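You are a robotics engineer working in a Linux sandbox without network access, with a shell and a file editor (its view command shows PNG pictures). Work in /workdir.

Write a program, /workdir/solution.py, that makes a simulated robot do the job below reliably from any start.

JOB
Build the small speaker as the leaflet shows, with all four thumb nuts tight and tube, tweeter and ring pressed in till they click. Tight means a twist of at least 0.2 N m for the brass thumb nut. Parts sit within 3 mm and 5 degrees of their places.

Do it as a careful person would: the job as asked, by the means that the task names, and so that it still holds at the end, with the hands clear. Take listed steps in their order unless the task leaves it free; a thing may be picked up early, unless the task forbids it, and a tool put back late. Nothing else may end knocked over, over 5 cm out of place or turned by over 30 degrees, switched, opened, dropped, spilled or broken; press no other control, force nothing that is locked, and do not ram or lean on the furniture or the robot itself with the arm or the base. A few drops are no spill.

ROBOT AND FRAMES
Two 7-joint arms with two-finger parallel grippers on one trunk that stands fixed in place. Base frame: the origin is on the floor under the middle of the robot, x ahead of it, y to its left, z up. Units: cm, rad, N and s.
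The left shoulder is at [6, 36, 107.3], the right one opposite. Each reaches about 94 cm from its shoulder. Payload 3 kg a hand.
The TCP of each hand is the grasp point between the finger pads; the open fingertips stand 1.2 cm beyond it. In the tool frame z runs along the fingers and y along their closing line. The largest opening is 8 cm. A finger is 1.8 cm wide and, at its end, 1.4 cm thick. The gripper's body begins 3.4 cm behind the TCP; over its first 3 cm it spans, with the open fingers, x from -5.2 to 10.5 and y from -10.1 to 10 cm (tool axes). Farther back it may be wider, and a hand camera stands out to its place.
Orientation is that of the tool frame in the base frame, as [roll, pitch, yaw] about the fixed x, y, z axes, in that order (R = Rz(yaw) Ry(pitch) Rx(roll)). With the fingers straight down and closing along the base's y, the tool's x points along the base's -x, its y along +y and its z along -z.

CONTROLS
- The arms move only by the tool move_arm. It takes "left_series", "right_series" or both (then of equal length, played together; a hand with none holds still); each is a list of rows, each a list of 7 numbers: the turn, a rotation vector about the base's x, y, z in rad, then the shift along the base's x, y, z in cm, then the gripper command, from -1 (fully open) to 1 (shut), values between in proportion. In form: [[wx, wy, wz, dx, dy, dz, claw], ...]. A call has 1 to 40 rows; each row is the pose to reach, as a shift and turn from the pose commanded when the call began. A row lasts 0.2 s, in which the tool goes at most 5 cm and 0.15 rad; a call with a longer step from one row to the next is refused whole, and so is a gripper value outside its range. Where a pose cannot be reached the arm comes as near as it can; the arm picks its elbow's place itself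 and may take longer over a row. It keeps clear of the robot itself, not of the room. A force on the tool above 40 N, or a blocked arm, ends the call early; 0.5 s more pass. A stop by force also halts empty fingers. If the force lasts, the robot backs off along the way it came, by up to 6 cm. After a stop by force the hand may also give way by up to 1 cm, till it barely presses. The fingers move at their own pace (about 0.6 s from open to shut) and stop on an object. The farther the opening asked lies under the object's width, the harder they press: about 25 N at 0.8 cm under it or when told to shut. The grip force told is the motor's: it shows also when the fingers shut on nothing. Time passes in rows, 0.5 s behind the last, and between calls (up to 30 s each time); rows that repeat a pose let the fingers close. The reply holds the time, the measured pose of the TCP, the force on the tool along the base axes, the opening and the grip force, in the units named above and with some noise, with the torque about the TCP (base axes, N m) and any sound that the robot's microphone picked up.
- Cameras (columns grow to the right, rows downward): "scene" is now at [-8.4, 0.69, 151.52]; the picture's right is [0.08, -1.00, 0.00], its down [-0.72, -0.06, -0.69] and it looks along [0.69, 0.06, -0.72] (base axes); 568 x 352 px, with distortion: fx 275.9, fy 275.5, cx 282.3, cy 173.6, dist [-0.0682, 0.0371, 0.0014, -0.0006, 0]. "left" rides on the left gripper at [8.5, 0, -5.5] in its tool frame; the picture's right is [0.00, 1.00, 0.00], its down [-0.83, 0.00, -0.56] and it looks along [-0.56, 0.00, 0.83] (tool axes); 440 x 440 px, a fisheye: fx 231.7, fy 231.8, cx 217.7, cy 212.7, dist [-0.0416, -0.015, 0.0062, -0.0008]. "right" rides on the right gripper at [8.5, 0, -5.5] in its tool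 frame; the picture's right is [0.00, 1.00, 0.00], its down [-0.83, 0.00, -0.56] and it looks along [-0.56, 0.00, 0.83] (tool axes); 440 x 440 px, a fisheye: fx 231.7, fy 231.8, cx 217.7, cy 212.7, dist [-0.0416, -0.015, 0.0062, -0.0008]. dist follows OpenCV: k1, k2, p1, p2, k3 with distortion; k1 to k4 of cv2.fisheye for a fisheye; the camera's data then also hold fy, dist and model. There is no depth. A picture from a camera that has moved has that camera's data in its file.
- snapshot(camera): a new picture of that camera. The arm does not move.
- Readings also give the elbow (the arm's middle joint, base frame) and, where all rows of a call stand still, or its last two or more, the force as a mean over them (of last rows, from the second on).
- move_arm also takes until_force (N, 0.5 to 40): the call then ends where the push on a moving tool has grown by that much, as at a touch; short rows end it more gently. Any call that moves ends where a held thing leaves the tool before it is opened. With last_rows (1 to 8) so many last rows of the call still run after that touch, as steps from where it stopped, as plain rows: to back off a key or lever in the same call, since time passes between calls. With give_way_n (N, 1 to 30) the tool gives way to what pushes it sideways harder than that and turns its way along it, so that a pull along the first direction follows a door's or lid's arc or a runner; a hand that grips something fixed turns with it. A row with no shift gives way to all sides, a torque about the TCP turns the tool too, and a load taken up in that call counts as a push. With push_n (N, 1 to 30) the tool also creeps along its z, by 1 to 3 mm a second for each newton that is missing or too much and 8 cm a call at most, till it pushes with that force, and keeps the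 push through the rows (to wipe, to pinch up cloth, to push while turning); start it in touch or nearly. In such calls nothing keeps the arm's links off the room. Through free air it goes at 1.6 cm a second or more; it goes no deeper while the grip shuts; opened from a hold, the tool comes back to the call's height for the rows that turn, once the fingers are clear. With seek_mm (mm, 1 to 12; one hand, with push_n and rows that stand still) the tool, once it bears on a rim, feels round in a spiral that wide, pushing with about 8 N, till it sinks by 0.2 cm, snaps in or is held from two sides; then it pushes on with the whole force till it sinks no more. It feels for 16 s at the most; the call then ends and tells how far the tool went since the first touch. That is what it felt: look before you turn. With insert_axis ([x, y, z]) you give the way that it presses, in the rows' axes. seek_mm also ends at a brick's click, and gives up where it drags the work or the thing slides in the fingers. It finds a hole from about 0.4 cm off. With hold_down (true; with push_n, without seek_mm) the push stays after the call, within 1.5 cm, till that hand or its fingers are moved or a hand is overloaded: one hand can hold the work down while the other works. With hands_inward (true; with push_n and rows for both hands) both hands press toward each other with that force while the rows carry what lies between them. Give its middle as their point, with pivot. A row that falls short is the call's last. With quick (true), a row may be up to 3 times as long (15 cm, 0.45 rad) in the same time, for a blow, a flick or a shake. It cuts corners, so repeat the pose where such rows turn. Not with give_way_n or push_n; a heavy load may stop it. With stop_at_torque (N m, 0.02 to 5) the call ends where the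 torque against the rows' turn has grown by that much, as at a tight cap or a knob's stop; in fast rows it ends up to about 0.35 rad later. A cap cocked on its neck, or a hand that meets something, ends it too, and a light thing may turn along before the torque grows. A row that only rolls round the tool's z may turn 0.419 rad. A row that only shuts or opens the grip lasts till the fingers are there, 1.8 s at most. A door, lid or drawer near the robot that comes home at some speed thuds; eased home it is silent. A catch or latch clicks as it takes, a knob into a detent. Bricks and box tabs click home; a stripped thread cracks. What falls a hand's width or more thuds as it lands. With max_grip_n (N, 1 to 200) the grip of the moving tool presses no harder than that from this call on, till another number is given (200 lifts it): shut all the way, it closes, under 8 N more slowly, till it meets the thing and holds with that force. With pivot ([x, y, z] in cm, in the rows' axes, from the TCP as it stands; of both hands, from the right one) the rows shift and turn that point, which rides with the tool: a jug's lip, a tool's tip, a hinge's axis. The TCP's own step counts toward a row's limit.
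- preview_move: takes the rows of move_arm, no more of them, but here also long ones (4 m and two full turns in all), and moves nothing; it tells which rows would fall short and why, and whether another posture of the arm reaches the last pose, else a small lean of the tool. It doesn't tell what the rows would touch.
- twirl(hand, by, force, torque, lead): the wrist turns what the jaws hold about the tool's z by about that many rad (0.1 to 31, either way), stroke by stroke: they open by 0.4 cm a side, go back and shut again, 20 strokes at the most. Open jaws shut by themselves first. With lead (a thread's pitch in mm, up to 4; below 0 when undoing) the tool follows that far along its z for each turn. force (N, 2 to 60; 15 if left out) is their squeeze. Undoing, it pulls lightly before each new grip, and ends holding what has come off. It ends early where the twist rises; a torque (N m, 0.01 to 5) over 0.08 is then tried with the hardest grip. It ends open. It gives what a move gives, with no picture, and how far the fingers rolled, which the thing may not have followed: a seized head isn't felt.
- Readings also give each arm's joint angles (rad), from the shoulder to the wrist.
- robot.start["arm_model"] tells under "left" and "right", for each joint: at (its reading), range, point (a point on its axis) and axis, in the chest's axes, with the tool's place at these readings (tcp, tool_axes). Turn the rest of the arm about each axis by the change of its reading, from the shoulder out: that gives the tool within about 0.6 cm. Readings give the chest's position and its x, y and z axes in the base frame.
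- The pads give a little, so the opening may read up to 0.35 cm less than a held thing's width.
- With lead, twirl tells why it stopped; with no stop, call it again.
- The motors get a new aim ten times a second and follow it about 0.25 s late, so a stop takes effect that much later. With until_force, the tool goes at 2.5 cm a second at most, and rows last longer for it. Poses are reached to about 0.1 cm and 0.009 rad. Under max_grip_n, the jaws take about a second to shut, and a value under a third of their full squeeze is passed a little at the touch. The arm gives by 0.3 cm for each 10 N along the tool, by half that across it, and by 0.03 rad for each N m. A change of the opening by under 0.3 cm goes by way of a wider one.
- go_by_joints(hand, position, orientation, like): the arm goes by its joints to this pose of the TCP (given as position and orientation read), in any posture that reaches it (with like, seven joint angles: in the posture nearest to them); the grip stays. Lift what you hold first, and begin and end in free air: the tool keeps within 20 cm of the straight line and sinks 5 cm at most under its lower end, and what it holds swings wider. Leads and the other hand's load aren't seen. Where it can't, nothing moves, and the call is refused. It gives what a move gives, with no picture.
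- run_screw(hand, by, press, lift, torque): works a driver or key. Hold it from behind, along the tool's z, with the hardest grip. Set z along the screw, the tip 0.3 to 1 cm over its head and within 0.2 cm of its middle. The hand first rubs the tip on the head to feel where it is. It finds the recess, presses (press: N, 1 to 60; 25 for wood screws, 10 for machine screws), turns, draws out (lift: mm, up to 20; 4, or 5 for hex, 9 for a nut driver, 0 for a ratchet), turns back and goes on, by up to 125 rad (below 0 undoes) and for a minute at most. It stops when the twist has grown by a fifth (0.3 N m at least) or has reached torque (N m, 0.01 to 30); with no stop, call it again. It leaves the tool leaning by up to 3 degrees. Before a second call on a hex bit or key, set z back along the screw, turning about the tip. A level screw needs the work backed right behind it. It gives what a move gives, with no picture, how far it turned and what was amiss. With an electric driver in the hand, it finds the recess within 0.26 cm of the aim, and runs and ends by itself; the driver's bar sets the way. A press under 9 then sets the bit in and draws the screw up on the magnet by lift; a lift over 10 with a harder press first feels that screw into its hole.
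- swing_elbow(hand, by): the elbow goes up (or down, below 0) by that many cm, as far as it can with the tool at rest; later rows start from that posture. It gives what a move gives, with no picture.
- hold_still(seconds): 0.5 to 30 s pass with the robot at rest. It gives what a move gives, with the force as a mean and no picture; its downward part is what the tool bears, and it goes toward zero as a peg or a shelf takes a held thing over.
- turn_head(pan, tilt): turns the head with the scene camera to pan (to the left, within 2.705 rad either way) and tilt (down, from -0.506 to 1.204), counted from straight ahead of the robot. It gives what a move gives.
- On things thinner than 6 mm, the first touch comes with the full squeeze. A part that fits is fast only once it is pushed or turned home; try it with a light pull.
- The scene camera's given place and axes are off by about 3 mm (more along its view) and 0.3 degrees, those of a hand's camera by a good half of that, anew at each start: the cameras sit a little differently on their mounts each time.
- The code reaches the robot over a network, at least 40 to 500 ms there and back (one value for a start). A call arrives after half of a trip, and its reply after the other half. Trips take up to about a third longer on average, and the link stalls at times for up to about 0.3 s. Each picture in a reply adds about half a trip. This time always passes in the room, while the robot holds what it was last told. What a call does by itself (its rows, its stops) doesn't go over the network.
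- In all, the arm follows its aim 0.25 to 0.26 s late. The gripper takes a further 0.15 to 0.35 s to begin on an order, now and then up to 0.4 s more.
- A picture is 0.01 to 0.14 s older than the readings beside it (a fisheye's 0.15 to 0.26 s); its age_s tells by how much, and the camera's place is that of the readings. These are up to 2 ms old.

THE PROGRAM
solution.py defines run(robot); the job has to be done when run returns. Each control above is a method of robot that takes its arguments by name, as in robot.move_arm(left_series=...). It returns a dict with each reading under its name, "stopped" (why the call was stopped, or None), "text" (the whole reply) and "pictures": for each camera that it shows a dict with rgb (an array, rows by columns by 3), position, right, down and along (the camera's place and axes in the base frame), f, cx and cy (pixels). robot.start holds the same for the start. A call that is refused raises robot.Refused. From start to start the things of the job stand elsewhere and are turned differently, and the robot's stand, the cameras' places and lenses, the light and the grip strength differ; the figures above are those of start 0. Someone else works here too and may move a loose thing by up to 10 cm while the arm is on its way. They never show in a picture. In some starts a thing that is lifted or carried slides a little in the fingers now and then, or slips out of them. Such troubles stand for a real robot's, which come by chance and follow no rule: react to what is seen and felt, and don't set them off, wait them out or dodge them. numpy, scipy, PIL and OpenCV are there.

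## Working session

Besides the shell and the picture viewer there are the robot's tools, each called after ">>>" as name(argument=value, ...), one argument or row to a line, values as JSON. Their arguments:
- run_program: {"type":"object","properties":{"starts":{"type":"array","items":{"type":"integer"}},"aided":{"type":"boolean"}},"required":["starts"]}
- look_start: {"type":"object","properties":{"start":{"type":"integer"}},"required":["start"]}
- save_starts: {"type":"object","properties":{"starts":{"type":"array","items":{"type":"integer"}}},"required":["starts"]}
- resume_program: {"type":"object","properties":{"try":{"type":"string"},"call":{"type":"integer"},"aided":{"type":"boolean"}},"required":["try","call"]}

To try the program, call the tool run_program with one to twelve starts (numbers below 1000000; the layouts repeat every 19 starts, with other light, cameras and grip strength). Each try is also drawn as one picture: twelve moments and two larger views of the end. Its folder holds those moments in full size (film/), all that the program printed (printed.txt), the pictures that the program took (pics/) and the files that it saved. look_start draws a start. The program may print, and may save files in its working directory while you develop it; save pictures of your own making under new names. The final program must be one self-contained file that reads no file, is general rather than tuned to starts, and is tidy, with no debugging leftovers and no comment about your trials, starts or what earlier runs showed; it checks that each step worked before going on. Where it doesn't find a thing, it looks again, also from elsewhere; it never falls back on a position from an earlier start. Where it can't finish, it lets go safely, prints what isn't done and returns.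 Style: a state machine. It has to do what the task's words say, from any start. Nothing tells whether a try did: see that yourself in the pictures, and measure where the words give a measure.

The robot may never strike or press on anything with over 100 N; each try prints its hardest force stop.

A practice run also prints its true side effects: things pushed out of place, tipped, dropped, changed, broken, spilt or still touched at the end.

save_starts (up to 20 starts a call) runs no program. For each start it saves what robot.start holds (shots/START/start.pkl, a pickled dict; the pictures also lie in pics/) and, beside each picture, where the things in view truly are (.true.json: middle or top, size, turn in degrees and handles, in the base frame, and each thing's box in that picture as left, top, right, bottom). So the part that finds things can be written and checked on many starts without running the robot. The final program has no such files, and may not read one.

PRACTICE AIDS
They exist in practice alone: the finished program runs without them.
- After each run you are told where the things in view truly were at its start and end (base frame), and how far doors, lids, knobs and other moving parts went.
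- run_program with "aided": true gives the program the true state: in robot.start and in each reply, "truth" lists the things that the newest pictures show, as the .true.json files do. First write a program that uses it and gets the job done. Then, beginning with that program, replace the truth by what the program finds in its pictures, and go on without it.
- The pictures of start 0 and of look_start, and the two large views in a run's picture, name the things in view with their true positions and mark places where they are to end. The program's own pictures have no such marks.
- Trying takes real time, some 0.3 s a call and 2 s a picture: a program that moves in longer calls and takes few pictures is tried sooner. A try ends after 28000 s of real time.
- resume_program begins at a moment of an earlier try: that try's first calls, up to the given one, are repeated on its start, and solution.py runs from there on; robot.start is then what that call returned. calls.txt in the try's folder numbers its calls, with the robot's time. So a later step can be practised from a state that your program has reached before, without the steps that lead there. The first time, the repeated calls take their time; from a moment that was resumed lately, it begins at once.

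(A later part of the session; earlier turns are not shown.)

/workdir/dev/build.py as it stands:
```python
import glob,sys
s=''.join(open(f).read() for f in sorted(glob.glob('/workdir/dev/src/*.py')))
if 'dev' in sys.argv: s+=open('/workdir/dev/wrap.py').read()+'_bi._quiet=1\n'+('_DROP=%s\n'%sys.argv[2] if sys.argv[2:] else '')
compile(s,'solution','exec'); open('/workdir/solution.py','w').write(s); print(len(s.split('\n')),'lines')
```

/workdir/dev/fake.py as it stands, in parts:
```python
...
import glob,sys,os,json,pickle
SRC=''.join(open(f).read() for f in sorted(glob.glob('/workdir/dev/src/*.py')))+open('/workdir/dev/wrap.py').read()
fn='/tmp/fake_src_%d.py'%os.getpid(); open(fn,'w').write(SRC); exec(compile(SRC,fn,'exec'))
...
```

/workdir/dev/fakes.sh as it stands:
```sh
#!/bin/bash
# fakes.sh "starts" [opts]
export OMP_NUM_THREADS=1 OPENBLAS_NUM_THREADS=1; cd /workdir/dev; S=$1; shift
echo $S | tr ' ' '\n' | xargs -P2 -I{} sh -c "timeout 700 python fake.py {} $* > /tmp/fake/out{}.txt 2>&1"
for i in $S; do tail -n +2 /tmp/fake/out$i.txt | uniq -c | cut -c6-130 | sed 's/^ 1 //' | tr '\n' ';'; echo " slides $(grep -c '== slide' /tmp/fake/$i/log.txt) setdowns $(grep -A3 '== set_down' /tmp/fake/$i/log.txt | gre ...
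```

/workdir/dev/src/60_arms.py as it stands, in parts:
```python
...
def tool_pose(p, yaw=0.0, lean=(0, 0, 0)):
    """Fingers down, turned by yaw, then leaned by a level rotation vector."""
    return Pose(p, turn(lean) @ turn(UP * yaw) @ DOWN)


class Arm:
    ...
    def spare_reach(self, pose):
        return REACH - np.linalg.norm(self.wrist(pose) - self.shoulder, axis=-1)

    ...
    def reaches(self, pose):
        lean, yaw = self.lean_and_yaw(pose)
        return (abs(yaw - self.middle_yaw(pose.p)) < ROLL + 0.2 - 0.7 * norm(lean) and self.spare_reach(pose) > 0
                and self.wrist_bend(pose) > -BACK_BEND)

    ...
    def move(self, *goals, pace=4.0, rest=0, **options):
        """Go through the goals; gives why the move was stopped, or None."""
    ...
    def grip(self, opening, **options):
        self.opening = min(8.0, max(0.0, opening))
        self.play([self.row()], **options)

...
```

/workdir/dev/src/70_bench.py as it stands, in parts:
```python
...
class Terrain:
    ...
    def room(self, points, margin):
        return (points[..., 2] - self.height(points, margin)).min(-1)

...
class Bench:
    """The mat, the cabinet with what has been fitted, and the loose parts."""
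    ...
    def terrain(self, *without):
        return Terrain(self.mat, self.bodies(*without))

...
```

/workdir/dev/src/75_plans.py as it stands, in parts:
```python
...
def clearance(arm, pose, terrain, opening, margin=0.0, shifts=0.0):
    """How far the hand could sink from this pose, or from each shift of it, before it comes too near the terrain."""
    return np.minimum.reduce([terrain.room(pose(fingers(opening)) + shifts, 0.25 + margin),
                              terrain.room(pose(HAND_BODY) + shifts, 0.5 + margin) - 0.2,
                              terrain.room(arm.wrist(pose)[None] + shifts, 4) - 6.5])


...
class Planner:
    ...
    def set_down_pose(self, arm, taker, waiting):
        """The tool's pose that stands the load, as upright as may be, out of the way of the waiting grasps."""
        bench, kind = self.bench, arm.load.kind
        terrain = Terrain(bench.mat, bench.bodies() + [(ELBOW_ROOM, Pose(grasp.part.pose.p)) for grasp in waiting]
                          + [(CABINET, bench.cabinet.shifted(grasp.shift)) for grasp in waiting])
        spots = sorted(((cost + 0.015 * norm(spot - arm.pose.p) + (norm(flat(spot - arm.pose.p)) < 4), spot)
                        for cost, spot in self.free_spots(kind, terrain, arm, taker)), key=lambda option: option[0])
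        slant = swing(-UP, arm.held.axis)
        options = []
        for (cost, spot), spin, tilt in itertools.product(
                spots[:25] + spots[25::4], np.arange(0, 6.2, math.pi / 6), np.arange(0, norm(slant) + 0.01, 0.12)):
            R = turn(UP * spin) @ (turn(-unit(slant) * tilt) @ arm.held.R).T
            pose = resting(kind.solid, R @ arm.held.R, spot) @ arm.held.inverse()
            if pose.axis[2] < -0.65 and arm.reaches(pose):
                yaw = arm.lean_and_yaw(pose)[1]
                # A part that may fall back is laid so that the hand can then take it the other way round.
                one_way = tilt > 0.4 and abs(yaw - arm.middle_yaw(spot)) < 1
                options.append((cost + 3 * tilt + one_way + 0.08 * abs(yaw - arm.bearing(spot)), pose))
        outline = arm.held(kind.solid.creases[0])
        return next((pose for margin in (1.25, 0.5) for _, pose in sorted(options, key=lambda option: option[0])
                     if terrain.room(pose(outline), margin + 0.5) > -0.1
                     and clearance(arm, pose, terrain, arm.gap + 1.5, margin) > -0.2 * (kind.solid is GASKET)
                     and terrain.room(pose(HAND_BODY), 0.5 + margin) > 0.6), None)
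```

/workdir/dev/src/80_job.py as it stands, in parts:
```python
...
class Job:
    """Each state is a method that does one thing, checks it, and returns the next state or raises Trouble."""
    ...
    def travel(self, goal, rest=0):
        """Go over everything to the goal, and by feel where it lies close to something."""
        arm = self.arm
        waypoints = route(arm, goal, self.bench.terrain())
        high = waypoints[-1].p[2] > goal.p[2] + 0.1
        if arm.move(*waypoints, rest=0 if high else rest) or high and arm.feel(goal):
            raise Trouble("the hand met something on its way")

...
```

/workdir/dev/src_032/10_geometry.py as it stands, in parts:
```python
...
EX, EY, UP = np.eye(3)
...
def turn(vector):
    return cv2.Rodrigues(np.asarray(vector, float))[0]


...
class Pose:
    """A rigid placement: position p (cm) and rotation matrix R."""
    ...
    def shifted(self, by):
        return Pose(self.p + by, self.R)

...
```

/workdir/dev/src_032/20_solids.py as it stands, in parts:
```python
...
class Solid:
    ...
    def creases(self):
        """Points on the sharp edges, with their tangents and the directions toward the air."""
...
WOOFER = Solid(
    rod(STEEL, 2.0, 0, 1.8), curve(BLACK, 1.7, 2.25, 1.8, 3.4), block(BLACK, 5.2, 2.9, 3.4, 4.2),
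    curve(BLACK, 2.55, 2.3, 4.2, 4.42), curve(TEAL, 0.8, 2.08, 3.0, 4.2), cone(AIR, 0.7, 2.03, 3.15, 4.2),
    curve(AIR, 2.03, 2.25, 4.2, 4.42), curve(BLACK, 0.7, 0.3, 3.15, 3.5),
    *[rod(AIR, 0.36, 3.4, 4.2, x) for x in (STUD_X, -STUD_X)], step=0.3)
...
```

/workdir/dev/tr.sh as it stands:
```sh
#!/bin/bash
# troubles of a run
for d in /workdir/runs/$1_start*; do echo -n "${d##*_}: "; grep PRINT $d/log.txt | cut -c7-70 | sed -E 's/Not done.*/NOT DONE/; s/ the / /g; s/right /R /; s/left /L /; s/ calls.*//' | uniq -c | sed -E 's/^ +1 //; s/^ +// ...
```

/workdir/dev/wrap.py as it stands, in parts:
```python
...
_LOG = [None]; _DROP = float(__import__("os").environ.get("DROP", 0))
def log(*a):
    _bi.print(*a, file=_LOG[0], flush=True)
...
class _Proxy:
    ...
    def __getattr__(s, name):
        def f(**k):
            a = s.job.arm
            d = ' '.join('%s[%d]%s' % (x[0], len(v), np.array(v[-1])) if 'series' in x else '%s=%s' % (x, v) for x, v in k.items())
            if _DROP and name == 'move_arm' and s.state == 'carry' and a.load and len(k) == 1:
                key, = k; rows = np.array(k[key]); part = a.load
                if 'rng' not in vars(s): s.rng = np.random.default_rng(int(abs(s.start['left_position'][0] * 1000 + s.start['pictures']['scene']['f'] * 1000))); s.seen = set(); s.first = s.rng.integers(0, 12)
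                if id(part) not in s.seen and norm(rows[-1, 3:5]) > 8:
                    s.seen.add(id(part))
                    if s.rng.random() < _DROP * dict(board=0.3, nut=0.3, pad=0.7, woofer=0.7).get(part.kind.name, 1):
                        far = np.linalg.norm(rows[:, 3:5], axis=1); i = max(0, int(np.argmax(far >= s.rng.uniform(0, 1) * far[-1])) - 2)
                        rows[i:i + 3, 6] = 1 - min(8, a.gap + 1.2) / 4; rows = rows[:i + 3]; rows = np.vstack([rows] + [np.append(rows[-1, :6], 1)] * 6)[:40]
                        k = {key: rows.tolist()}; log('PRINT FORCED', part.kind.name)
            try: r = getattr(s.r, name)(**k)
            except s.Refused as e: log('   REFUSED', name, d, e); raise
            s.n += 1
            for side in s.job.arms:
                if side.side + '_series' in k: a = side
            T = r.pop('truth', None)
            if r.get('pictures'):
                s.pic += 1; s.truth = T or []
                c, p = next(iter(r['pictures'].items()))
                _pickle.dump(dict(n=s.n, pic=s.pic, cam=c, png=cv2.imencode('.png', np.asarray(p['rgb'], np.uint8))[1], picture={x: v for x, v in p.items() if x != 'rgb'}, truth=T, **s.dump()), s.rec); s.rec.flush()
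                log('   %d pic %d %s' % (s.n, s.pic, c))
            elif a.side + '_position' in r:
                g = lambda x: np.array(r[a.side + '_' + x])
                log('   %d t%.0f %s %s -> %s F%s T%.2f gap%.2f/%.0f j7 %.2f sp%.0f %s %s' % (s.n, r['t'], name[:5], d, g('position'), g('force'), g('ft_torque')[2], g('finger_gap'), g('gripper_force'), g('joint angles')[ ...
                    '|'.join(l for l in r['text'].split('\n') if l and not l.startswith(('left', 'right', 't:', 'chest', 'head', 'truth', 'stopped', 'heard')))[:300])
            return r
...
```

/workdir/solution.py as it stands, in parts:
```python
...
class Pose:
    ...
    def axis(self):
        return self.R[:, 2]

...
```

```bash
cd /workdir && cat > dev/xE.py <<'EOF'

_carry = Job.carry
def carry(self):
    arm, part = self.arm, self.arm.load
    if part.kind.name == 'woofer' and not hasattr(part, 'forced'):
        part.forced = 1; rng = np.random.default_rng(int(abs(arm.pose.p[0] * 100 + arm.pose.p[1] * 10000))); T = self.bench.terrain(); opts = []
        for k in range(3000):
            spot = self.bench.mat([rng.uniform(-14, 14), arm.sign * rng.uniform(0, 40), 0])
            pose = tool_pose(spot + UP * 6.6, rng.uniform(-1.5, 1.5)) @ Pose(R=turn(EX * rng.choice([-0.9, 0.9])))
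            if arm.reaches(pose) and arm.spare_reach(pose) > 2 and clearance(arm, pose, T, 8, 0.5) > 0.1 and T.room(pose(arm.held(WOOFER.creases[0])), 1.5) > 0.1:
                self.travel(pose); log('PRINT FORCED side'); part.last_seen = pose(arm.held.p); arm.load = None; arm.grip(8); arm.move(arm.pose.shifted(-3 * arm.pose.axis), pace=0.6)
                return self.choose
    return _carry(self)
Job.carry = carry
_binit = Bench.__init__
def _b2(self):
    _binit(self); self.steps = [s for s in self.steps if s.kind.name != 'nut']
Bench.__init__ = _b2
EOF
sed -i 's/dict(board=0.3, nut=0.3, pad=0.7, woofer=0.7).get(part.kind.name, 1)/_ODDS.get(part.kind.name, 1)/; s/^def log(\*a):/_ODDS = dict(board=0.3, nut=0.3, pad=0.7, woofer=0.7)\ndef log(*a):/' dev/wrap.py
echo "_ODDS = dict(board=0, pad=0, baffle=0, gasket=0, woofer=0)" >> dev/xE.py
sed -i "s#+open('/workdir/dev/wrap.py').read()#+open('/workdir/dev/wrap.py').read()+(open(os.environ['EXTRA']).read() if 'EXTRA' in os.environ else '')#" dev/fake.py
export OMP_NUM_THREADS=1; time EXTRA=/workdir/dev/xE.py dev/fakes.sh "2 7 10 16"
```

```text
The speaker is built.;t 713 calls 411 pics 99 cpu 105 mem 255;2 warn ['reach'] loose ['brass thumb nut', 'brass thumb nut', 'brass thumb nut', 'brass thumb nut']; slides 7 setdowns pad woofer woofer woofer 
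The speaker is built.;t 588 calls 343 pics 86 cpu 86 mem 255;7 warn ['reach'] loose ['brass thumb nut', 'brass thumb nut', 'brass thumb nut', 'brass thumb nut']; slides 2 setdowns woofer woofer woofer 
The speaker is built.;t 603 calls 347 pics 86 cpu 78 mem 255;10 warn [] loose ['brass thumb nut', 'brass thumb nut', 'brass thumb nut', 'brass thumb nut']; slides 3 setdowns woofer woofer 
The speaker is built.;t 602 calls 354 pics 88 cpu 82 mem 255;16 warn [] loose ['brass thumb nut', 'brass thumb nut', 'brass thumb nut', 'brass thumb nut']; slides 3 setdowns woofer woofer tweeter 
real	3m8.610s
user	5m47.703s
sys	0m3.105s
```

```bash
cd /workdir && for i in 2 7; do grep -B6 -A3 "beyond reach" /tmp/fake/$i/log.txt | sed -E 's/ +/ /g' | cut -c1-170 | head -24; echo; done; grep -E "FORCED|sight True woofer|grasp.*woofer" /tmp/fake/2/log.txt | cut -c1-170
```

```text
 230 pic 62 left
 load woofer [78.46 29.7 77.72] yaw-157 tilt75.1 ERR [-0.01 0.02 -0.01] tilt 75 dyaw 0 held [-0.92 0.01 1.18] [ 0.92 0. -0.38]
 231 t403 move_ l[10][ 0.85 0.42 0.12 -4.64 3.73 0.1 1. ] -> [73.4 34.41 78.87] F[0 0 0] T0.00 gap3.91/25 j7 0.24 sp0 
 232 t404 move_ l[3][ 0. 0. 0. -0. 0. -1.29 1. ] until_force=4 -> [73.4 34.41 77.58] F[0 0 0] T0.00 gap3.91/25 j7 0.24 sp0 
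 233 t406 move_ l[7][ 0. 0. 0. -0. 0. -2. 1.] until_force=3 -> [73.4 34.41 76.01] F[0 0 0] T0.00 gap3.91/25 j7 0.24 sp0 STOP the force on the tool changed by as much as w
 234 t407 move_ l[1][ 0. 0. 0. 0. 0. 0. -0.35] -> [73.4 34.41 76.01] F[0 0 0] T0.00 gap5.41/0 j7 0.24 sp0 
 !! beyond reach -0.46907107343633925 [75. 31.62 79.03]
 !! beyond reach -0.6963565600880202 [75.21 31.27 79.41]
 !! beyond reach -0.9271448764118446 [75.41 30.93 79.78]
 235 t410 move_ l[10][ 0. 0. 0. 2.01 -3.49 3.77 -0.35] -> [75.41 30.93 79.78] F[0 0 0] T0.00 gap5.41/0 j7 0.19 sp0 
== choose [left woofer] t410 cpu62
 grasp left [73.29 34.62 78.4 ] lean,yaw -0.0 -0.0 0.52 open 7.6 direct True cost 0.05 woofer
== locate [left woofer] t410 cpu63
 !! beyond reach -0.7243396633812154 [75.41 30.93 81.51]
 236 t416 move_ l[28][ 0.2 -1.04 2.3 -1.83 5.67 5.45 -1. ] -> [73.58 36.59 85.23] F[0 0 0] T0.00 gap8.00/0 j7 -2.20 sp0 
 237 pic 63 left
 238 t420 move_ l[11][-0. -0. -0.9 -0.29 -1.98 -1.82 -1. ] -> [73.29 34.62 83.41] F[0 0 0] T0.00 gap8.00/0 j7 -1.33 sp0 

 258 pic 70 right
 load woofer [ 69.6 -17.8 77.71] yaw-17 tilt75.1 ERR [-0. -0.01 -0.02] tilt 75 dyaw -0 held [-0.93 -0.01 1.19] [ 0.92 0. -0.38]
 259 t443 move_ r[18][ -0.6 0.82 -1.17 -5.37 -11.38 1.96 1. ] -> [ 63.9 -30.21 80.73] F[0 0 0] T0.00 gap3.91/25 j7 0.88 sp0 
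 260 t446 move_ r[7][ 0. 0. 0. 0. 0. -3.13 1. ] until_force=4 -> [ 63.9 -30.21 77.6 ] F[0 0 0] T0.00 gap3.91/25 j7 0.88 sp0 
 261 t448 move_ r[7][ 0. 0. 0. 0. 0. -2. 1.] until_force=3 -> [ 63.9 -30.21 76.03] F[0 0 0] T0.00 gap3.91/25 j7 0.88 sp0 STOP the force on the tool changed by as much as 
 262 t449 move_ r[1][ 0. 0. 0. 0. 0. 0. -0.35] -> [ 63.9 -30.21 76.03] F[0 0 0] T0.00 gap5.41/0 j7 0.88 sp0 
 !! beyond reach -0.3532291199726245 [ 67.92 -30.21 79.8 ]
 263 t451 move_ r[10][ 0. 0. 0. 4.01 0. 3.77 -0.35] -> [ 67.92 -30.21 79.8 ] F[0 0 0] T0.00 gap5.41/0 j7 0.88 sp0 
== choose [right woofer] t451 cpu70
 grasp right [ 63.67 -30.22 78.41] lean,yaw 0.0 -0.0 1.57 open 7.6 direct True cost 0.14 woofer

      grasp left [82.96 28.8  78.46] lean,yaw -0.01 -0.0 0.06 open 6.6 direct True cost 1.61 woofer SHIFT [-1.  -1.5  0. ] BLOCK []
      grasp left [82.96 28.8  78.46] lean,yaw -0.01 -0.0 0.06 open 7.6 direct True cost 0.29 woofer
      sight True woofer [82.98 28.79 73.8 ] yaw3 tilt0.0 ERR [-0.02 -0.01  0.  ] tilt 0 dyaw -0
      grasp left [82.98 28.79 78.4 ] lean,yaw -0.0 -0.0 0.05 open 7.6 direct True cost 0.09 woofer
PRINT FORCED side
      grasp left [78.04 30.69 76.77] lean,yaw -0.12 -0.06 -1.17 open 5.8 direct False cost 7.00 woofer
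      sight True woofer [78.46 29.7  75.72] yaw-157 tilt75.1 ERR [-0.01  0.01 -0.01] tilt 75 dyaw 0
      grasp left [78.04 30.68 76.77] lean,yaw -0.12 -0.05 -1.17 open 5.8 direct False cost 6.80 woofer
      grasp left [73.29 34.62 78.4 ] lean,yaw -0.0 -0.0 0.52 open 7.6 direct True cost 0.05 woofer
      sight True woofer [73.3  34.48 73.8 ] yaw-150 tilt0.0 ERR [-0.02 -0.02  0.  ] tilt 0 dyaw -0
      grasp left [73.3  34.48 78.4 ] lean,yaw 0.0 -0.0 0.52 open 7.6 direct True cost -0.15 woofer
      grasp right [ 82.84 -14.21  78.44] lean,yaw -0.0 -0.13 -0.06 open 6.6 direct False cost 5.10 woofer SHIFT [1.52 8.   0.  ] BLOCK []
      grasp right [ 82.84 -14.21  78.44] lean,yaw -0.0 -0.13 -0.06 open 7.6 direct False cost 4.50 woofer
      sight True woofer [ 82.98 -14.2   73.8 ] yaw177 tilt0.0 ERR [-0.02  0.   -0.  ] tilt 0 dyaw 0
      grasp right [ 82.87 -14.19  78.39] lean,yaw -0.01 -0.13 -0.05 open 7.6 direct False cost 4.30 woofer
      grasp right [ 63.89 -18.7   78.4 ] lean,yaw -0.0 0.0 0.52 open 7.6 direct True cost 1.19 woofer SHIFT [-1.5 -3.5 -0. ] BLOCK []
      grasp right [ 63.89 -18.7   78.4 ] lean,yaw -0.0 0.0 0.52 open 7.6 direct True cost 0.09 woofer
      sight True woofer [ 63.88 -18.7   73.8 ] yaw-150 tilt0.0 ERR [-0.03 -0.02 -0.  ] tilt 0 dyaw 0
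      grasp right [ 63.88 -18.7   78.4 ] lean,yaw -0.0 0.0 0.52 open 7.6 direct True cost -0.11 woofer
PRINT FORCED side
      grasp right [ 67.04 -21.02  76.78] lean,yaw -0.08 -0.11 2.43 open 5.8 direct False cost 6.07 woofer
      sight True woofer [ 67.88 -21.72  75.71] yaw-131 tilt75.4 ERR [ 0.   -0.   -0.04] tilt 75 dyaw -0
      grasp right [ 67.06 -21.02  76.75] lean,yaw -0.09 -0.11 2.43 open 5.8 direct False cost 5.88 woofer
      grasp right [ 62.06 -23.88  78.75] lean,yaw 0.3 0.52 1.05 open 7.6 direct True cost 0.73 woofer
      sight True woofer [ 59.8  -22.59  73.8 ] yaw61 tilt0.0 ERR [-0.02 -0.02 -0.  ] tilt 0 dyaw 0
      grasp right [ 59.8  -22.59  78.4 ] lean,yaw -0.0 -0.0 1.06 open 7.6 direct True cost 0.12 woofer
      sight True woofer [ 59.8  -22.59  73.8 ] yaw61 tilt0.0 ERR [-0.02 -0.02 -0.  ] tilt 0 dyaw 0
      grasp right [ 59.8  -22.59  78.4 ] lean,yaw -0.0 -0.0 1.06 open 7.6 direct True cost -0.08 woofer
```

```bash
cd /workdir && cat dev/ed.py && python - <<'EOF'
import re
p='/workdir/dev/src/75_plans.py'; s=open(p).read()
a="if pose.axis[2] < -0.65 and arm.reaches(pose):"
assert s.count(a)==1
s=s.replace(a,"if pose.axis[2] < -0.65 and arm.reaches(pose) and arm.spare_reach(pose.shifted(-4 * pose.axis)) > 0:")
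open(p,'w').write(s)
EOF
python dev/build.py dev 0.5 && cat dev/xE.py >> solution.py && tail -25 solution.py | cut -c1-120
```

```text
import glob
def sub(a,b,n=1):
    hit=[f for f in glob.glob('/workdir/dev/src/*.py') if a in open(f).read()]
    assert len(hit)>=1,('NOT FOUND',a[:70])
    tot=sum(open(f).read().count(a) for f in hit); assert n==0 or tot==n,('COUNT',tot,a[:70])
    for f in hit: s=open(f).read().replace(a,b); open(f,'w').write(s)
def span(a,z,b):
    hit=[f for f in glob.glob('/workdir/dev/src/*.py') if a in open(f).read()]
    assert len(hit)==1,('FILES',hit,a[:70]); s=open(hit[0]).read(); assert s.count(a)==1,('MANY',a[:70])
    i=s.index(a); j=s.index(z,i+len(a)) if z else len(s); open(hit[0],'w').write(s[:i]+b+s[j:])
2252 lines
    print('t %.0f calls %d pics %d cpu %.0f mem %.0f' % (job.readings['t'], px.n, px.pic, _time.process_time(), _res.get
def _stop_after(n):
    inner = Job.choose
    Job.choose = lambda self: self.finish if sum(s.done for s in self.bench.steps) >= n else inner(self)
_bi._quiet=1
_DROP=0.5

_carry = Job.carry
def carry(self):
    arm, part = self.arm, self.arm.load
    if part.kind.name == 'woofer' and not hasattr(part, 'forced'):
        part.forced = 1; rng = np.random.default_rng(int(abs(arm.pose.p[0] * 100 + arm.pose.p[1] * 10000))); T = self.be
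        for k in range(3000):
            spot = self.bench.mat([rng.uniform(-14, 14), arm.sign * rng.uniform(0, 40), 0])
            pose = tool_pose(spot + UP * 6.6, rng.uniform(-1.5, 1.5)) @ Pose(R=turn(EX * rng.choice([-0.9, 0.9])))
            if arm.reaches(pose) and arm.spare_reach(pose) > 2 and clearance(arm, pose, T, 8, 0.5) > 0.1 and T.room(pose
                self.travel(pose); log('PRINT FORCED side'); part.last_seen = pose(arm.held.p); arm.load = None; arm.gri
                return self.choose
    return _carry(self)
Job.carry = carry
_binit = Bench.__init__
def _b2(self):
    _binit(self); self.steps = [s for s in self.steps if s.kind.name != 'nut']
Bench.__init__ = _b2
_ODDS = dict(board=0, pad=0, baffle=0, gasket=0, woofer=0)
```

>>> run_program(
  starts=[313,317,5002,2,7,10,16,305],
  aided=true,
)

```text
start 313: the program ran to its end; ended at 997 s after 485 calls; force stops 0; side effects: none; picture: runs/035_start313/film.png
truly, at the start (base frame, cm): open speaker cabinet middle [71.5, -7.7, 79.3], turned -90.0 degrees; crossover board middle [57.9, 22.9, 74.7], turned 95.0 degrees; speaker baffle middle [54.0, -7.7, 74.9], turned -90.0 degrees; damping pad middle [48.5, 11.6, 75.0], turned 159.0 degrees; fibre gasket middle [72.5, 24.8, 74.6], turned -90.0 degrees; small woofer middle [82.3, 22.8, 76.0], turned 179.0 degrees; damping pad middle [61.8, -27.6, 75.0], turned 19.0 degrees; fibre gasket middle [72.5, -40.2, 74.6], turned -90.0 degrees; small woofer middle [76.7, -31.0, 76.0], turned -109.0 degrees; brass thumb nut middle [63.7, 34.6, 73.7], turned 30.0 degrees; brass thumb nut middle [52.8, 34.7, 73.7], turned 131.0 degrees; brass thumb nut middle [59.2, -39.4, 74.5], turned 80.0 degrees; brass thumb nut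 middle [48.0, -31.4, 74.5], turned 149.0 degrees; dome tweeter middle [63.4, -49.6, 74.8], turned 15.0 degrees; waveguide ring middle [47.8, -42.0, 74.4], turned -84.0 degrees; bass tube middle [60.8, 12.6, 76.0], turned 147.0 degrees
truly, at the end (base frame, cm): open speaker cabinet middle [68.4, -4.1, 79.3], turned -91.0 degrees; crossover board middle [68.5, -4.1, 76.3], turned 89.0 degrees; speaker baffle middle [68.5, -4.1, 82.2], turned -91.0 degrees; fibre gasket middle [68.7, 4.4, 82.8], turned -91.0 degrees; small woofer middle [68.7, 4.4, 81.8], turned -91.0 degrees; fibre gasket middle [68.3, -12.5, 82.8], turned -91.0 degrees; small woofer middle [56.0, -25.8, 76.3], turned 152.0 degrees; brass thumb nut middle [63.7, 34.6, 73.7], turned 30.0 degrees; brass thumb nut middle [52.8, 34.7, 73.7], turned 131.0 degrees; brass thumb nut middle [59.3, -39.5, 74.5], turned 80.0 degrees; brass thumb nut middle [48.0, -31.4, 74.5], turned 149.0 degrees; dome tweeter middle [63.4, -49.6, 74.8], turned 15.0 degrees; waveguide ring middle [47.8, -42.0, 74.4], turned -84.0 degrees; bass tube middle [60.8, 12.6, 76.0], turned 147.0 degrees
Not done: right woofer, tube, tweeter, r

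start 317: the program ran to its end; ended at 961 s after 407 calls; force stops 0; side effects: none; picture: runs/035_start317/film.png
truly, at the start (base frame, cm): open speaker cabinet middle [76.5, 2.3, 79.3], turned -90.0 degrees; crossover board middle [60.3, 31.5, 74.7], turned -75.0 degrees; speaker baffle middle [59.0, 2.3, 74.9], turned -90.0 degrees; damping pad middle [62.8, 22.8, 75.0], turned 143.0 degrees; fibre gasket middle [77.5, 34.8, 74.6], turned -90.0 degrees; small woofer middle [81.1, 24.1, 76.0], turned 99.0 degrees; damping pad middle [53.9, -38.7, 74.7], turned 32.0 degrees; fibre gasket middle [77.5, -30.2, 74.6], turned -90.0 degrees; small woofer middle [78.0, -19.2, 76.0], turned -93.0 degrees; brass thumb nut middle [71.5, 28.0, 74.5], turned 2.0 degrees; brass thumb nut middle [62.1, 41.3, 74.0], turned 8.0 degrees; brass thumb nut middle [83.8, -38.9, 73.7], turned 0.0 degrees; brass thumb nut middle [88.9, -26.7, 74.2], turned 97.0 degrees; dome tweeter middle [65.5, -37.9, 75.1], turned -68.0 degrees; waveguide ring middle [65.5, -24.2, 74.4], turned -35.0 degrees; bass tube middle [54.2, 43.9, 75.2], turned 162.0 degrees
truly, at the end (base frame, cm): open speaker cabinet middle [71.4, 16.1, 79.3], turned -91.0 degrees; crossover board middle [71.4, 16.0, 76.3], turned -91.0 degrees; speaker baffle middle [71.4, 16.1, 82.2], turned -90.0 degrees; fibre gasket middle [71.4, 24.5, 82.8], turned -90.0 degrees; small woofer middle [71.4, 24.6, 81.8], turned 89.0 degrees; fibre gasket middle [71.3, 7.5, 82.8], turned -90.0 degrees; small woofer middle [71.4, 7.5, 81.8], turned -90.0 degrees; brass thumb nut middle [56.1, 25.8, 74.5], turned 54.0 degrees; brass thumb nut middle [62.1, 41.3, 74.0], turned 8.0 degrees; brass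 thumb nut middle [83.8, -38.9, 73.7], turned 0.0 degrees; brass thumb nut middle [88.9, -26.7, 74.2], turned 97.0 degrees; dome tweeter middle [73.8, 16.0, 83.0], turned 26.0 degrees; waveguide ring middle [73.8, 16.0, 84.3], turned 100.0 degrees; bass tube middle [68.5, 16.1, 81.4], turned 143.0 degrees
The speaker is built.

start 5002: the program ran to its end; ended at 976 s after 492 calls; force stops 0; side effects: none; picture: runs/035_start5002/film.png
truly, at the start (base frame, cm): open speaker cabinet middle [80.6, -4.5, 79.3], turned -89.0 degrees; crossover board middle [63.6, 39.9, 73.9], turned -160.0 degrees; speaker baffle middle [63.1, -4.6, 74.9], turned -89.0 degrees; damping pad middle [69.4, 14.4, 75.0], turned 168.0 degrees; fibre gasket middle [81.3, 28.0, 74.6], turned -89.0 degrees; small woofer middle [81.9, 17.0, 76.0], turned -86.0 degrees; damping pad middle [72.0, -40.4, 75.0], turned -10.0 degrees; fibre gasket middle [81.9, -37.0, 74.6], turned -89.0 degrees; small woofer middle [79.8, -26.3, 76.0], turned -175.0 degrees; brass thumb nut middle [76.0, 34.5, 74.0], turned 30.0 degrees; brass thumb nut middle [55.9, 22.9, 74.5], turned 18.0 degrees; brass thumb nut middle [55.2, -37.2, 74.1], turned 84.0 degrees; brass thumb nut middle [73.6, -33.5, 74.5], turned -75.0 degrees; dome tweeter middle [57.6, -22.8, 75.6], turned -102.0 degrees; waveguide ring middle [66.5, -27.3, 74.4], turned -114.0 degrees; bass tube middle [81.9, 38.8, 74.6], turned -164.0 degrees
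truly, at the end (base frame, cm): open speaker cabinet middle [75.1, -2.7, 79.3], turned -89.0 degrees; crossover board middle [75.1, -2.7, 76.3], turned -89.0 degrees; speaker baffle middle [75.0, -2.7, 82.2], turned -89.0 degrees; fibre gasket middle [74.9, 5.8, 82.8], turned -89.0 degrees; small woofer middle [75.0, 5.7, 81.8], turned -89.0 degrees; fibre gasket middle [75.1, -11.2, 82.8], turned -89.0 degrees; small woofer middle [75.2, -11.3, 81.8], turned -89.0 degrees; brass thumb nut middle [76.0, 34.5, 74.0], turned 30.0 degrees; brass thumb nut middle [55.9, 22.9, 74.5], turned 18.0 degrees; brass thumb nut middle [55.2, -37.2, 74.1], turned 84.0 degrees; brass thumb nut middle [73.6, -33.5, 74.5], turned -75.0 degrees; dome tweeter middle [77.4, -2.7, 83.0], turned -40.0 degrees; waveguide ring middle [77.4, -2.7, 84.3], turned -145.0 degrees; bass tube middle [72.1, -2.8, 81.4], turned -85.0 degrees
The speaker is built.

start 2: the program ran to its end; ended at 834 s after 461 calls; force stops 0; side effects: none; picture: runs/035_start2/film.png
truly, at the start (base frame, cm): open speaker cabinet middle [81.5, 7.3, 79.3], turned -90.0 degrees; crossover board middle [58.9, 46.6, 74.5], turned 121.0 degrees; speaker baffle middle [64.0, 7.3, 74.9], turned -90.0 degrees; damping pad middle [71.4, 32.3, 75.0], turned 179.0 degrees; fibre gasket middle [82.5, 39.8, 74.6], turned -90.0 degrees; small woofer middle [83.0, 28.8, 76.0], turned -87.0 degrees; damping pad middle [72.9, -12.5, 75.0], turned -72.0 degrees; fibre gasket middle [82.5, -25.2, 74.6], turned -90.0 degrees; small woofer middle [83.0, -14.2, 76.0], turned -93.0 degrees; brass thumb nut middle [60.4, 39.5, 74.5], turned 133.0 degrees; brass thumb nut middle [69.5, 25.4, 74.5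], turned 150.0 degrees; brass thumb nut middle [55.1, -30.7, 73.7], turned -101.0 degrees; brass thumb nut middle [60.7, -34.8, 73.7], turned 28.0 degrees; dome tweeter middle [69.5, -34.6, 74.8], turned 103.0 degrees; waveguide ring middle [70.8, -24.6, 74.4], turned -46.0 degrees; bass tube middle [68.9, 48.7, 75.2], turned 139.0 degrees
truly, at the end (base frame, cm): open speaker cabinet middle [76.2, -4.5, 79.3], turned -90.0 degrees; speaker baffle middle [76.1, -4.5, 82.2], turned -90.0 degrees; fibre gasket middle [76.2, 4.0, 82.8], turned -90.0 degrees; small woofer middle [76.2, 4.0, 81.8], turned -90.0 degrees; fibre gasket middle [76.1, -13.0, 82.8], turned -90.0 degrees; small woofer middle [76.2, -12.9, 81.8], turned -90.0 degrees; brass thumb nut middle [60.4, 39.5, 74.5], turned 133.0 degrees; brass thumb nut middle [69.6, 25.4, 74.5], turned 153.0 degrees; brass thumb nut middle [55.1, -30.7, 73.7], turned -101.0 degrees; brass thumb nut middle [60.7, -34.8, 73.7], turned 28.0 degrees; dome tweeter middle [78.5, -4.5, 83.0], turned 97.0 degrees; waveguide ring middle [78.5, -4.5, 84.3], turned -86.0 degrees; bass tube middle [73.2, -4.5, 81.4], turned -146.0 degrees
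The speaker is built.

start 7: the program ran to its end; ended at 843 s after 418 calls; force stops 0; side effects: none; picture: runs/035_start7/film.png
truly, at the start (base frame, cm): open speaker cabinet middle [71.5, -2.7, 79.3], turned -90.0 degrees; crossover board middle [61.0, 39.2, 74.3], turned -130.0 degrees; speaker baffle middle [54.0, -2.7, 74.9], turned -90.0 degrees; damping pad middle [49.9, 17.0, 75.0], turned 70.0 degrees; fibre gasket middle [72.5, 29.8, 74.6], turned -90.0 degrees; small woofer middle [70.6, 21.2, 76.0], turned 108.0 degrees; damping pad middle [51.3, -23.7, 75.0], turned -5.0 degrees; fibre gasket middle [72.5, -35.2, 74.6], turned -90.0 degrees; small woofer middle [69.2, -23.9, 76.0], turned -56.0 degrees; brass thumb nut middle [54.4, 28.3, 74.5], turned 120.0 degrees; brass thumb nut middle [68.4, 38.5, 73.7], turned 31.0 degrees; brass thumb nut middle [45.1, -29.4, 73.7], turned -11.0 degrees; brass thumb nut middle [56.3, -38.5, 74.5], turned -108.0 degrees; dome tweeter middle [71.6, -44.2, 74.8], turned 19.0 degrees; waveguide ring middle [51.5, -44.8, 73.6], turned -132.0 degrees; bass tube middle [74.4, 39.4, 75.2], turned 176.0 degrees
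truly, at the end (base frame, cm): open speaker cabinet middle [67.1, 4.1, 79.3], turned -94.0 degrees; crossover board middle [67.1, 4.0, 76.3], turned -94.0 degrees; speaker baffle middle [67.1, 4.1, 82.2], turned -94.0 degrees; fibre gasket middle [67.7, 12.6, 82.8], turned -94.0 degrees; small woofer middle [67.7, 12.6, 81.8], turned 86.0 degrees; fibre gasket middle [66.5, -4.4, 82.8], turned -94.0 degrees; small woofer middle [66.5, -4.4, 81.8], turned -94.0 degrees; brass thumb nut middle [54.4, 28.3, 74.5], turned 120.0 degrees; brass thumb nut middle [68.4, 38.5, 73.7], turned 31.0 degrees; brass thumb nut middle [45.1, -29.4, 73.7], turned -11.0 degrees; brass thumb nut middle [56.3, -38.5, 74.5], turned -108.0 degrees; dome tweeter middle [69.5, 3.9, 83.0], turned 30.0 degrees; waveguide ring middle [69.5, 3.9, 84.3], turned -47.0 degrees; bass tube middle [64.2, 4.3, 81.4], turned 173.0 degrees
The speaker is built.

start 10: the program ran to its end; ended at 666 s after 372 calls; force stops 0; side effects: none; picture: runs/035_start10/film.png
truly, at the start (base frame, cm): open speaker cabinet middle [76.5, -2.7, 79.3], turned -90.0 degrees; crossover board middle [65.7, 29.5, 74.7], turned -4.0 degrees; speaker baffle middle [59.0, -2.7, 74.9], turned -90.0 degrees; damping pad middle [69.0, 37.9, 74.7], turned 43.0 degrees; fibre gasket middle [77.5, 29.8, 74.6], turned -90.0 degrees; small woofer middle [78.0, 18.8, 76.0], turned -87.0 degrees; damping pad middle [64.1, -29.2, 75.0], turned -62.0 degrees; fibre gasket middle [77.5, -35.2, 74.6], turned -90.0 degrees; small woofer middle [78.0, -24.2, 76.0], turned -93.0 degrees; brass thumb nut middle [56.5, 39.5, 73.7], turned -135.0 degrees; brass thumb nut middle [55.5, 26.2, 74.5],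 turned 19.0 degrees; brass thumb nut middle [50.6, -33.1, 74.0], turned 150.0 degrees; brass thumb nut middle [66.5, -46.0, 73.7], turned -151.0 degrees; dome tweeter middle [66.0, -40.1, 75.6], turned -88.0 degrees; waveguide ring middle [56.5, -45.3, 73.6], turned 174.0 degrees; bass tube middle [67.1, 22.3, 76.0], turned 17.0 degrees
truly, at the end (base frame, cm): open speaker cabinet middle [72.0, 0.6, 79.3], turned -90.0 degrees; crossover board middle [72.0, 0.5, 76.3], turned 90.0 degrees; speaker baffle middle [72.1, 0.7, 82.2], turned -90.0 degrees; fibre gasket middle [72.2, 9.1, 82.8], turned -90.0 degrees; small woofer middle [72.2, 9.1, 81.8], turned -90.0 degrees; fibre gasket middle [72.1, -7.8, 82.8], turned -90.0 degrees; small woofer middle [72.1, -7.9, 81.8], turned -90.0 degrees; brass thumb nut middle [56.5, 39.5, 73.7], turned -135.0 degrees; brass thumb nut middle [55.5, 26.2, 74.5], turned 19.0 degrees; brass thumb nut middle [50.6, -33.1, 74.0], turned 150.0 degrees; brass thumb nut middle [66.5, -46.0, 73.7], turned -151.0 degrees; dome tweeter middle [74.5, 0.6, 83.0], turned -74.0 degrees; waveguide ring middle [74.5, 0.6, 84.3], turned -91.0 degrees; bass tube middle [69.2, 0.7, 81.4], turned 76.0 degrees
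The speaker is built.

start 16: the program ran to its end; ended at 810 s after 393 calls; force stops 0; side effects: none; picture: runs/035_start16/film.png
truly, at the start (base frame, cm): open speaker cabinet middle [76.2, 5.5, 79.3], turned -91.0 degrees; crossover board middle [66.4, 41.5, 74.7], turned 156.0 degrees; speaker baffle middle [58.7, 5.7, 74.9], turned -91.0 degrees; damping pad middle [64.9, 27.1, 75.0], turned -95.0 degrees; fibre gasket middle [77.5, 38.0, 74.6], turned -91.0 degrees; small woofer middle [77.9, 27.0, 76.0], turned -88.0 degrees; damping pad middle [64.5, -15.9, 75.0], turned -87.0 degrees; fibre gasket middle [76.9, -27.0, 74.6], turned -91.0 degrees; small woofer middle [77.5, -16.0, 76.0], turned -94.0 degrees; brass thumb nut middle [87.0, 24.2, 74.5], turned 115.0 degrees; brass thumb nut middle [55.2, 33.9, 74.5], turned 39.0 degrees; brass thumb nut middle [59.4, -29.9, 74.5], turned 77.0 degrees; brass thumb nut middle [54.5, -26.2, 74.5], turned 146.0 degrees; dome tweeter middle [64.7, -24.8, 75.6], turned -179.0 degrees; waveguide ring middle [52.5, -33.2, 74.2], turned -111.0 degrees; bass tube middle [58.7, 41.6, 76.0], turned 135.0 degrees
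truly, at the end (base frame, cm): open speaker cabinet middle [71.0, 5.5, 79.3], turned -91.0 degrees; speaker baffle middle [70.9, 5.5, 82.2], turned -91.0 degrees; fibre gasket middle [71.1, 14.0, 82.8], turned -91.0 degrees; small woofer middle [71.0, 13.9, 81.8], turned -91.0 degrees; fibre gasket middle [70.8, -3.0, 82.8], turned -91.0 degrees; small woofer middle [70.8, -3.0, 81.8], turned -91.0 degrees; brass thumb nut middle [87.0, 24.2, 74.5], turned 115.0 degrees; brass thumb nut middle [55.2, 33.9, 74.5], turned 39.0 degrees; brass thumb nut middle [59.4, -29.9, 74.5], turned 77.0 degrees; brass thumb nut middle [54.5, -26.2, 74.5], turned 145.0 degrees; dome tweeter middle [73.3, 5.4, 83.0], turned 105.0 degrees; waveguide ring middle [73.3, 5.4, 84.3], turned -123.0 degrees; bass tube middle [68.0, 5.5, 81.4], turned -105.0 degrees
The speaker is built.

start 305: the program ran to its end; ended at 1233 s after 597 calls; force stops 0; side effects: none; picture: runs/035_start305/film.png
truly, at the start (base frame, cm): open speaker cabinet middle [81.5, -7.7, 79.3], turned -90.0 degrees; crossover board middle [59.9, 33.4, 74.4], turned -29.0 degrees; speaker baffle middle [64.0, -7.7, 74.9], turned -90.0 degrees; damping pad middle [72.2, 23.6, 75.0], turned -90.0 degrees; fibre gasket middle [82.5, 24.8, 74.6], turned -90.0 degrees; small woofer middle [86.5, 14.7, 76.0], turned -106.0 degrees; damping pad middle [71.7, -29.1, 75.0], turned -139.0 degrees; fibre gasket middle [82.5, -40.2, 74.6], turned -90.0 degrees; small woofer middle [86.5, -30.5, 76.0], turned 75.0 degrees; brass thumb nut middle [54.9, -0.6, 73.7], turned -7.0 degrees; brass thumb nut middle [74.1, 31.7, 74.2], turned 6.0 degrees; brass thumb nut middle [74.0, -50.3, 73.7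], turned 54.0 degrees; brass thumb nut middle [58.2, -44.5, 74.5], turned 67.0 degrees; dome tweeter middle [61.1, -51.0, 74.8], turned -14.0 degrees; waveguide ring middle [72.8, -39.3, 74.4], turned -91.0 degrees; bass tube middle [86.0, 34.2, 75.2], turned -87.0 degrees
truly, at the end (base frame, cm): open speaker cabinet middle [76.6, 5.5, 79.3], turned -92.0 degrees; speaker baffle middle [76.5, 5.5, 82.2], turned -92.0 degrees; fibre gasket middle [76.8, 14.0, 82.8], turned -92.0 degrees; small woofer middle [76.9, 14.0, 81.8], turned 88.0 degrees; fibre gasket middle [76.3, -3.0, 82.8], turned -92.0 degrees; small woofer middle [66.0, -30.2, 76.3], turned -28.0 degrees; brass thumb nut middle [54.9, -0.6, 73.7], turned -7.0 degrees; brass thumb nut middle [74.1, 31.7, 74.2], turned 6.0 degrees; brass thumb nut middle [74.0, -50.3, 73.7], turned 54.0 degrees; brass thumb nut middle [58.2, -44.5, 74.5], turned 67.0 degrees; dome tweeter middle [61.1, -51.0, 74.8], turned -14.0 degrees; waveguide ring middle [72.8, -39.3, 74.4], turned -91.0 degrees; bass tube middle [86.0, 34.2, 75.2], turned -87.0 degrees
Not done: right woofer, tube, tweeter, r
```

```bash
cd /workdir; dev/tr.sh 035; for s in 313 317 5002 2 7 10 16 305; do echo -n "$s: "; grep -E "FORCED side|sight True woofer" runs/035_start$s/log.txt | sed -E 's/.*FORCED.*/|/; s/.* tilt([0-9.]+) ERR.*/\1/' | tr '\n' ' '; echo; done; grep -h FOLLOWED runs/035_*/log.txt | sed -E 's/ +/ /g' | cut -c1-230
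```

```text
start10: FORCED side;L woofer: fingers did not get around woofer;FORCED side;FORCED ring;ring: ring slipped out of fingers;The speaker is built.;t 666; slides 3 setdowns 1 nudges 0 seeks 2 snap snap snap 
start16: 2 FORCED side;FORCED tube;tube: tube slipped out of fingers;tweeter: tweeter is not where it was;FORCED ring;ring: ring slipped out of fingers;The speaker is built.;t 809; slides 3 setdowns 2 nudges 0 seeks 0 snap snap snap 
start2: 2 FORCED side;FORCED tube;tube: tube slipped out of fingers;FORCED tweeter;tweeter: tweeter slipped out of fingers;The speaker is built.;t 834; slides 10 setdowns 3 nudges 0 seeks 1 snap snap snap 
start305: FORCED side;L woofer: woofer slipped out of fingers;FORCED side;R woofer: woofer slipped out of fingers;NOT DONE;t 1233; slides 6 setdowns 18 nudges 0 seeks 1 
start313: 2 FORCED side;2 R woofer: woofer is not where it was;NOT DONE;t 997; slides 7 setdowns 10 nudges 0 seeks 0 
start317: 2 FORCED side;FORCED ring;ring: ring slipped out of fingers;The speaker is built.;t 960; slides 4 setdowns 3 nudges 0 seeks 1 snap snap snap 
start5002: 2 FORCED side;2 R woofer: woofer is not where it was;R woofer: a woofer is nowhere to be seen;FORCED tube;tube: tube slipped out of fingers;The speaker is built.;t 976; slides 5 setdowns 3 nudges 0 seeks 1 snap snap snap 
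start7: L pad: fingers did not shut on pad as planned;L pad: pad is not where it was;2 FORCED side;The speaker is built.;t 843; slides 7 setdowns 2 nudges 0 seeks 1 snap snap snap 
313: 0.0 | 0.0 0.0 | 76.6 76.4 61.4 61.6 76.2 76.4 76.3 76.2 76.2 76.3 76.5 76.3 76.3 76.4 76.4 76.2 
317: 0.0 | 0.0 0.0 | 0.0 
5002: 0.0 0.0 | 0.0 0.0 | 46.1 
2: 0.0 | 46.2 0.0 0.0 0.0 | 0.0 
7: 0.0 0.0 | 0.0 0.0 | 0.0 0.0 
10: 0.0 | 76.7 75.9 0.0 0.0 | 0.0 
16: 0.0 | 0.0 0.0 | 0.0 
305: 0.0 0.0 | 0.0 46.2 0.0 0.0 | 76.4 76.1 76.2 76.1 76.2 76.1 76.3 76.2 76.3 76.1 76.2 76.2 76.2 76.4 75.0 76.1 75.7 76.2 76.0 76.2 76.0 76.3 75.2 76.1 76.0 76.1 76.2 76.3 
 follow cpu 0.2 FOLLOWED nut [55.57 26.22 73.74] yaw-0 tilt5.3 -> [55.3 25.74 73.38] yaw-0 tilt3.2
 follow cpu 0.4 FOLLOWED nut [ 50.21 -32.94 73.14] yaw-30 tilt20.0 -> [ 50.14 -32.91 73.72] yaw2 tilt27.4
 follow cpu 0.2 FOLLOWED nut [55.3 25.74 73.38] yaw-0 tilt3.2 -> [55.49 26.21 73.71] yaw-0 tilt2.1
 follow cpu 0.4 FOLLOWED nut [ 50.14 -32.91 73.72] yaw2 tilt27.4 -> [ 51.56 -32.34 73.78] yaw-180 tilt40.4
 follow cpu 0.2 FOLLOWED nut [ 74.03 -50.48 72.79] yaw0 tilt5.4 -> [ 73.73 -50.19 73.09] yaw0 tilt1.0
 follow cpu 0.2 FOLLOWED nut [ 73.73 -50.19 73.09] yaw0 tilt1.0 -> [ 74.2 -50.7 72.56] yaw0 tilt2.6
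 follow cpu 0.3 FOLLOWED nut [ 74.2 -50.7 72.56] yaw0 tilt2.6 -> [ 73.93 -50.36 72.9 ] yaw0 tilt0.9
 follow cpu 2.4 FOLLOWED tweeter [ 63.65 -49.82 72.85] yaw0 tilt5.5 -> [ 58.14 -61.29 74.5 ] yaw-119 tilt35.5
 follow cpu 0.3 FOLLOWED nut [61.91 40.84 73.31] yaw61 tilt30.5 -> [61.7 40.07 74. ] yaw-2 tilt34.9
 follow cpu 0.7 FOLLOWED nut [61.7 40.07 74. ] yaw-2 tilt34.9 -> [61.92 40.8 73.5 ] yaw61 tilt35.8
 follow cpu 1.2 FOLLOWED nut [ 73.77 -33.42 73.61] yaw-1 tilt9.9 -> [ 64.46 -26.76 75.04] yaw4 tilt17.0 FOLLOWED nut [ 55.7 -37.16 73.52] yaw180 tilt46.4 -> [ 55.38 -38.72 72.27] yaw-0 tilt28.1
 follow cpu 0.4 FOLLOWED nut [ 64.46 -26.76 75.04] yaw4 tilt17.0 -> [ 73.31 -33.35 73.94] yaw0 tilt3.0 FOLLOWED nut [ 55.38 -38.72 72.27] yaw-0 tilt28.1 -> [ 54.42 -37.62 74.39] yaw-177 tilt125.5
 follow cpu 2.2 FOLLOWED tube [74.37 39.46 72.87] yaw-0 tilt1.3 -> [74.83 39.95 72.53] yaw-0 tilt1.4
```

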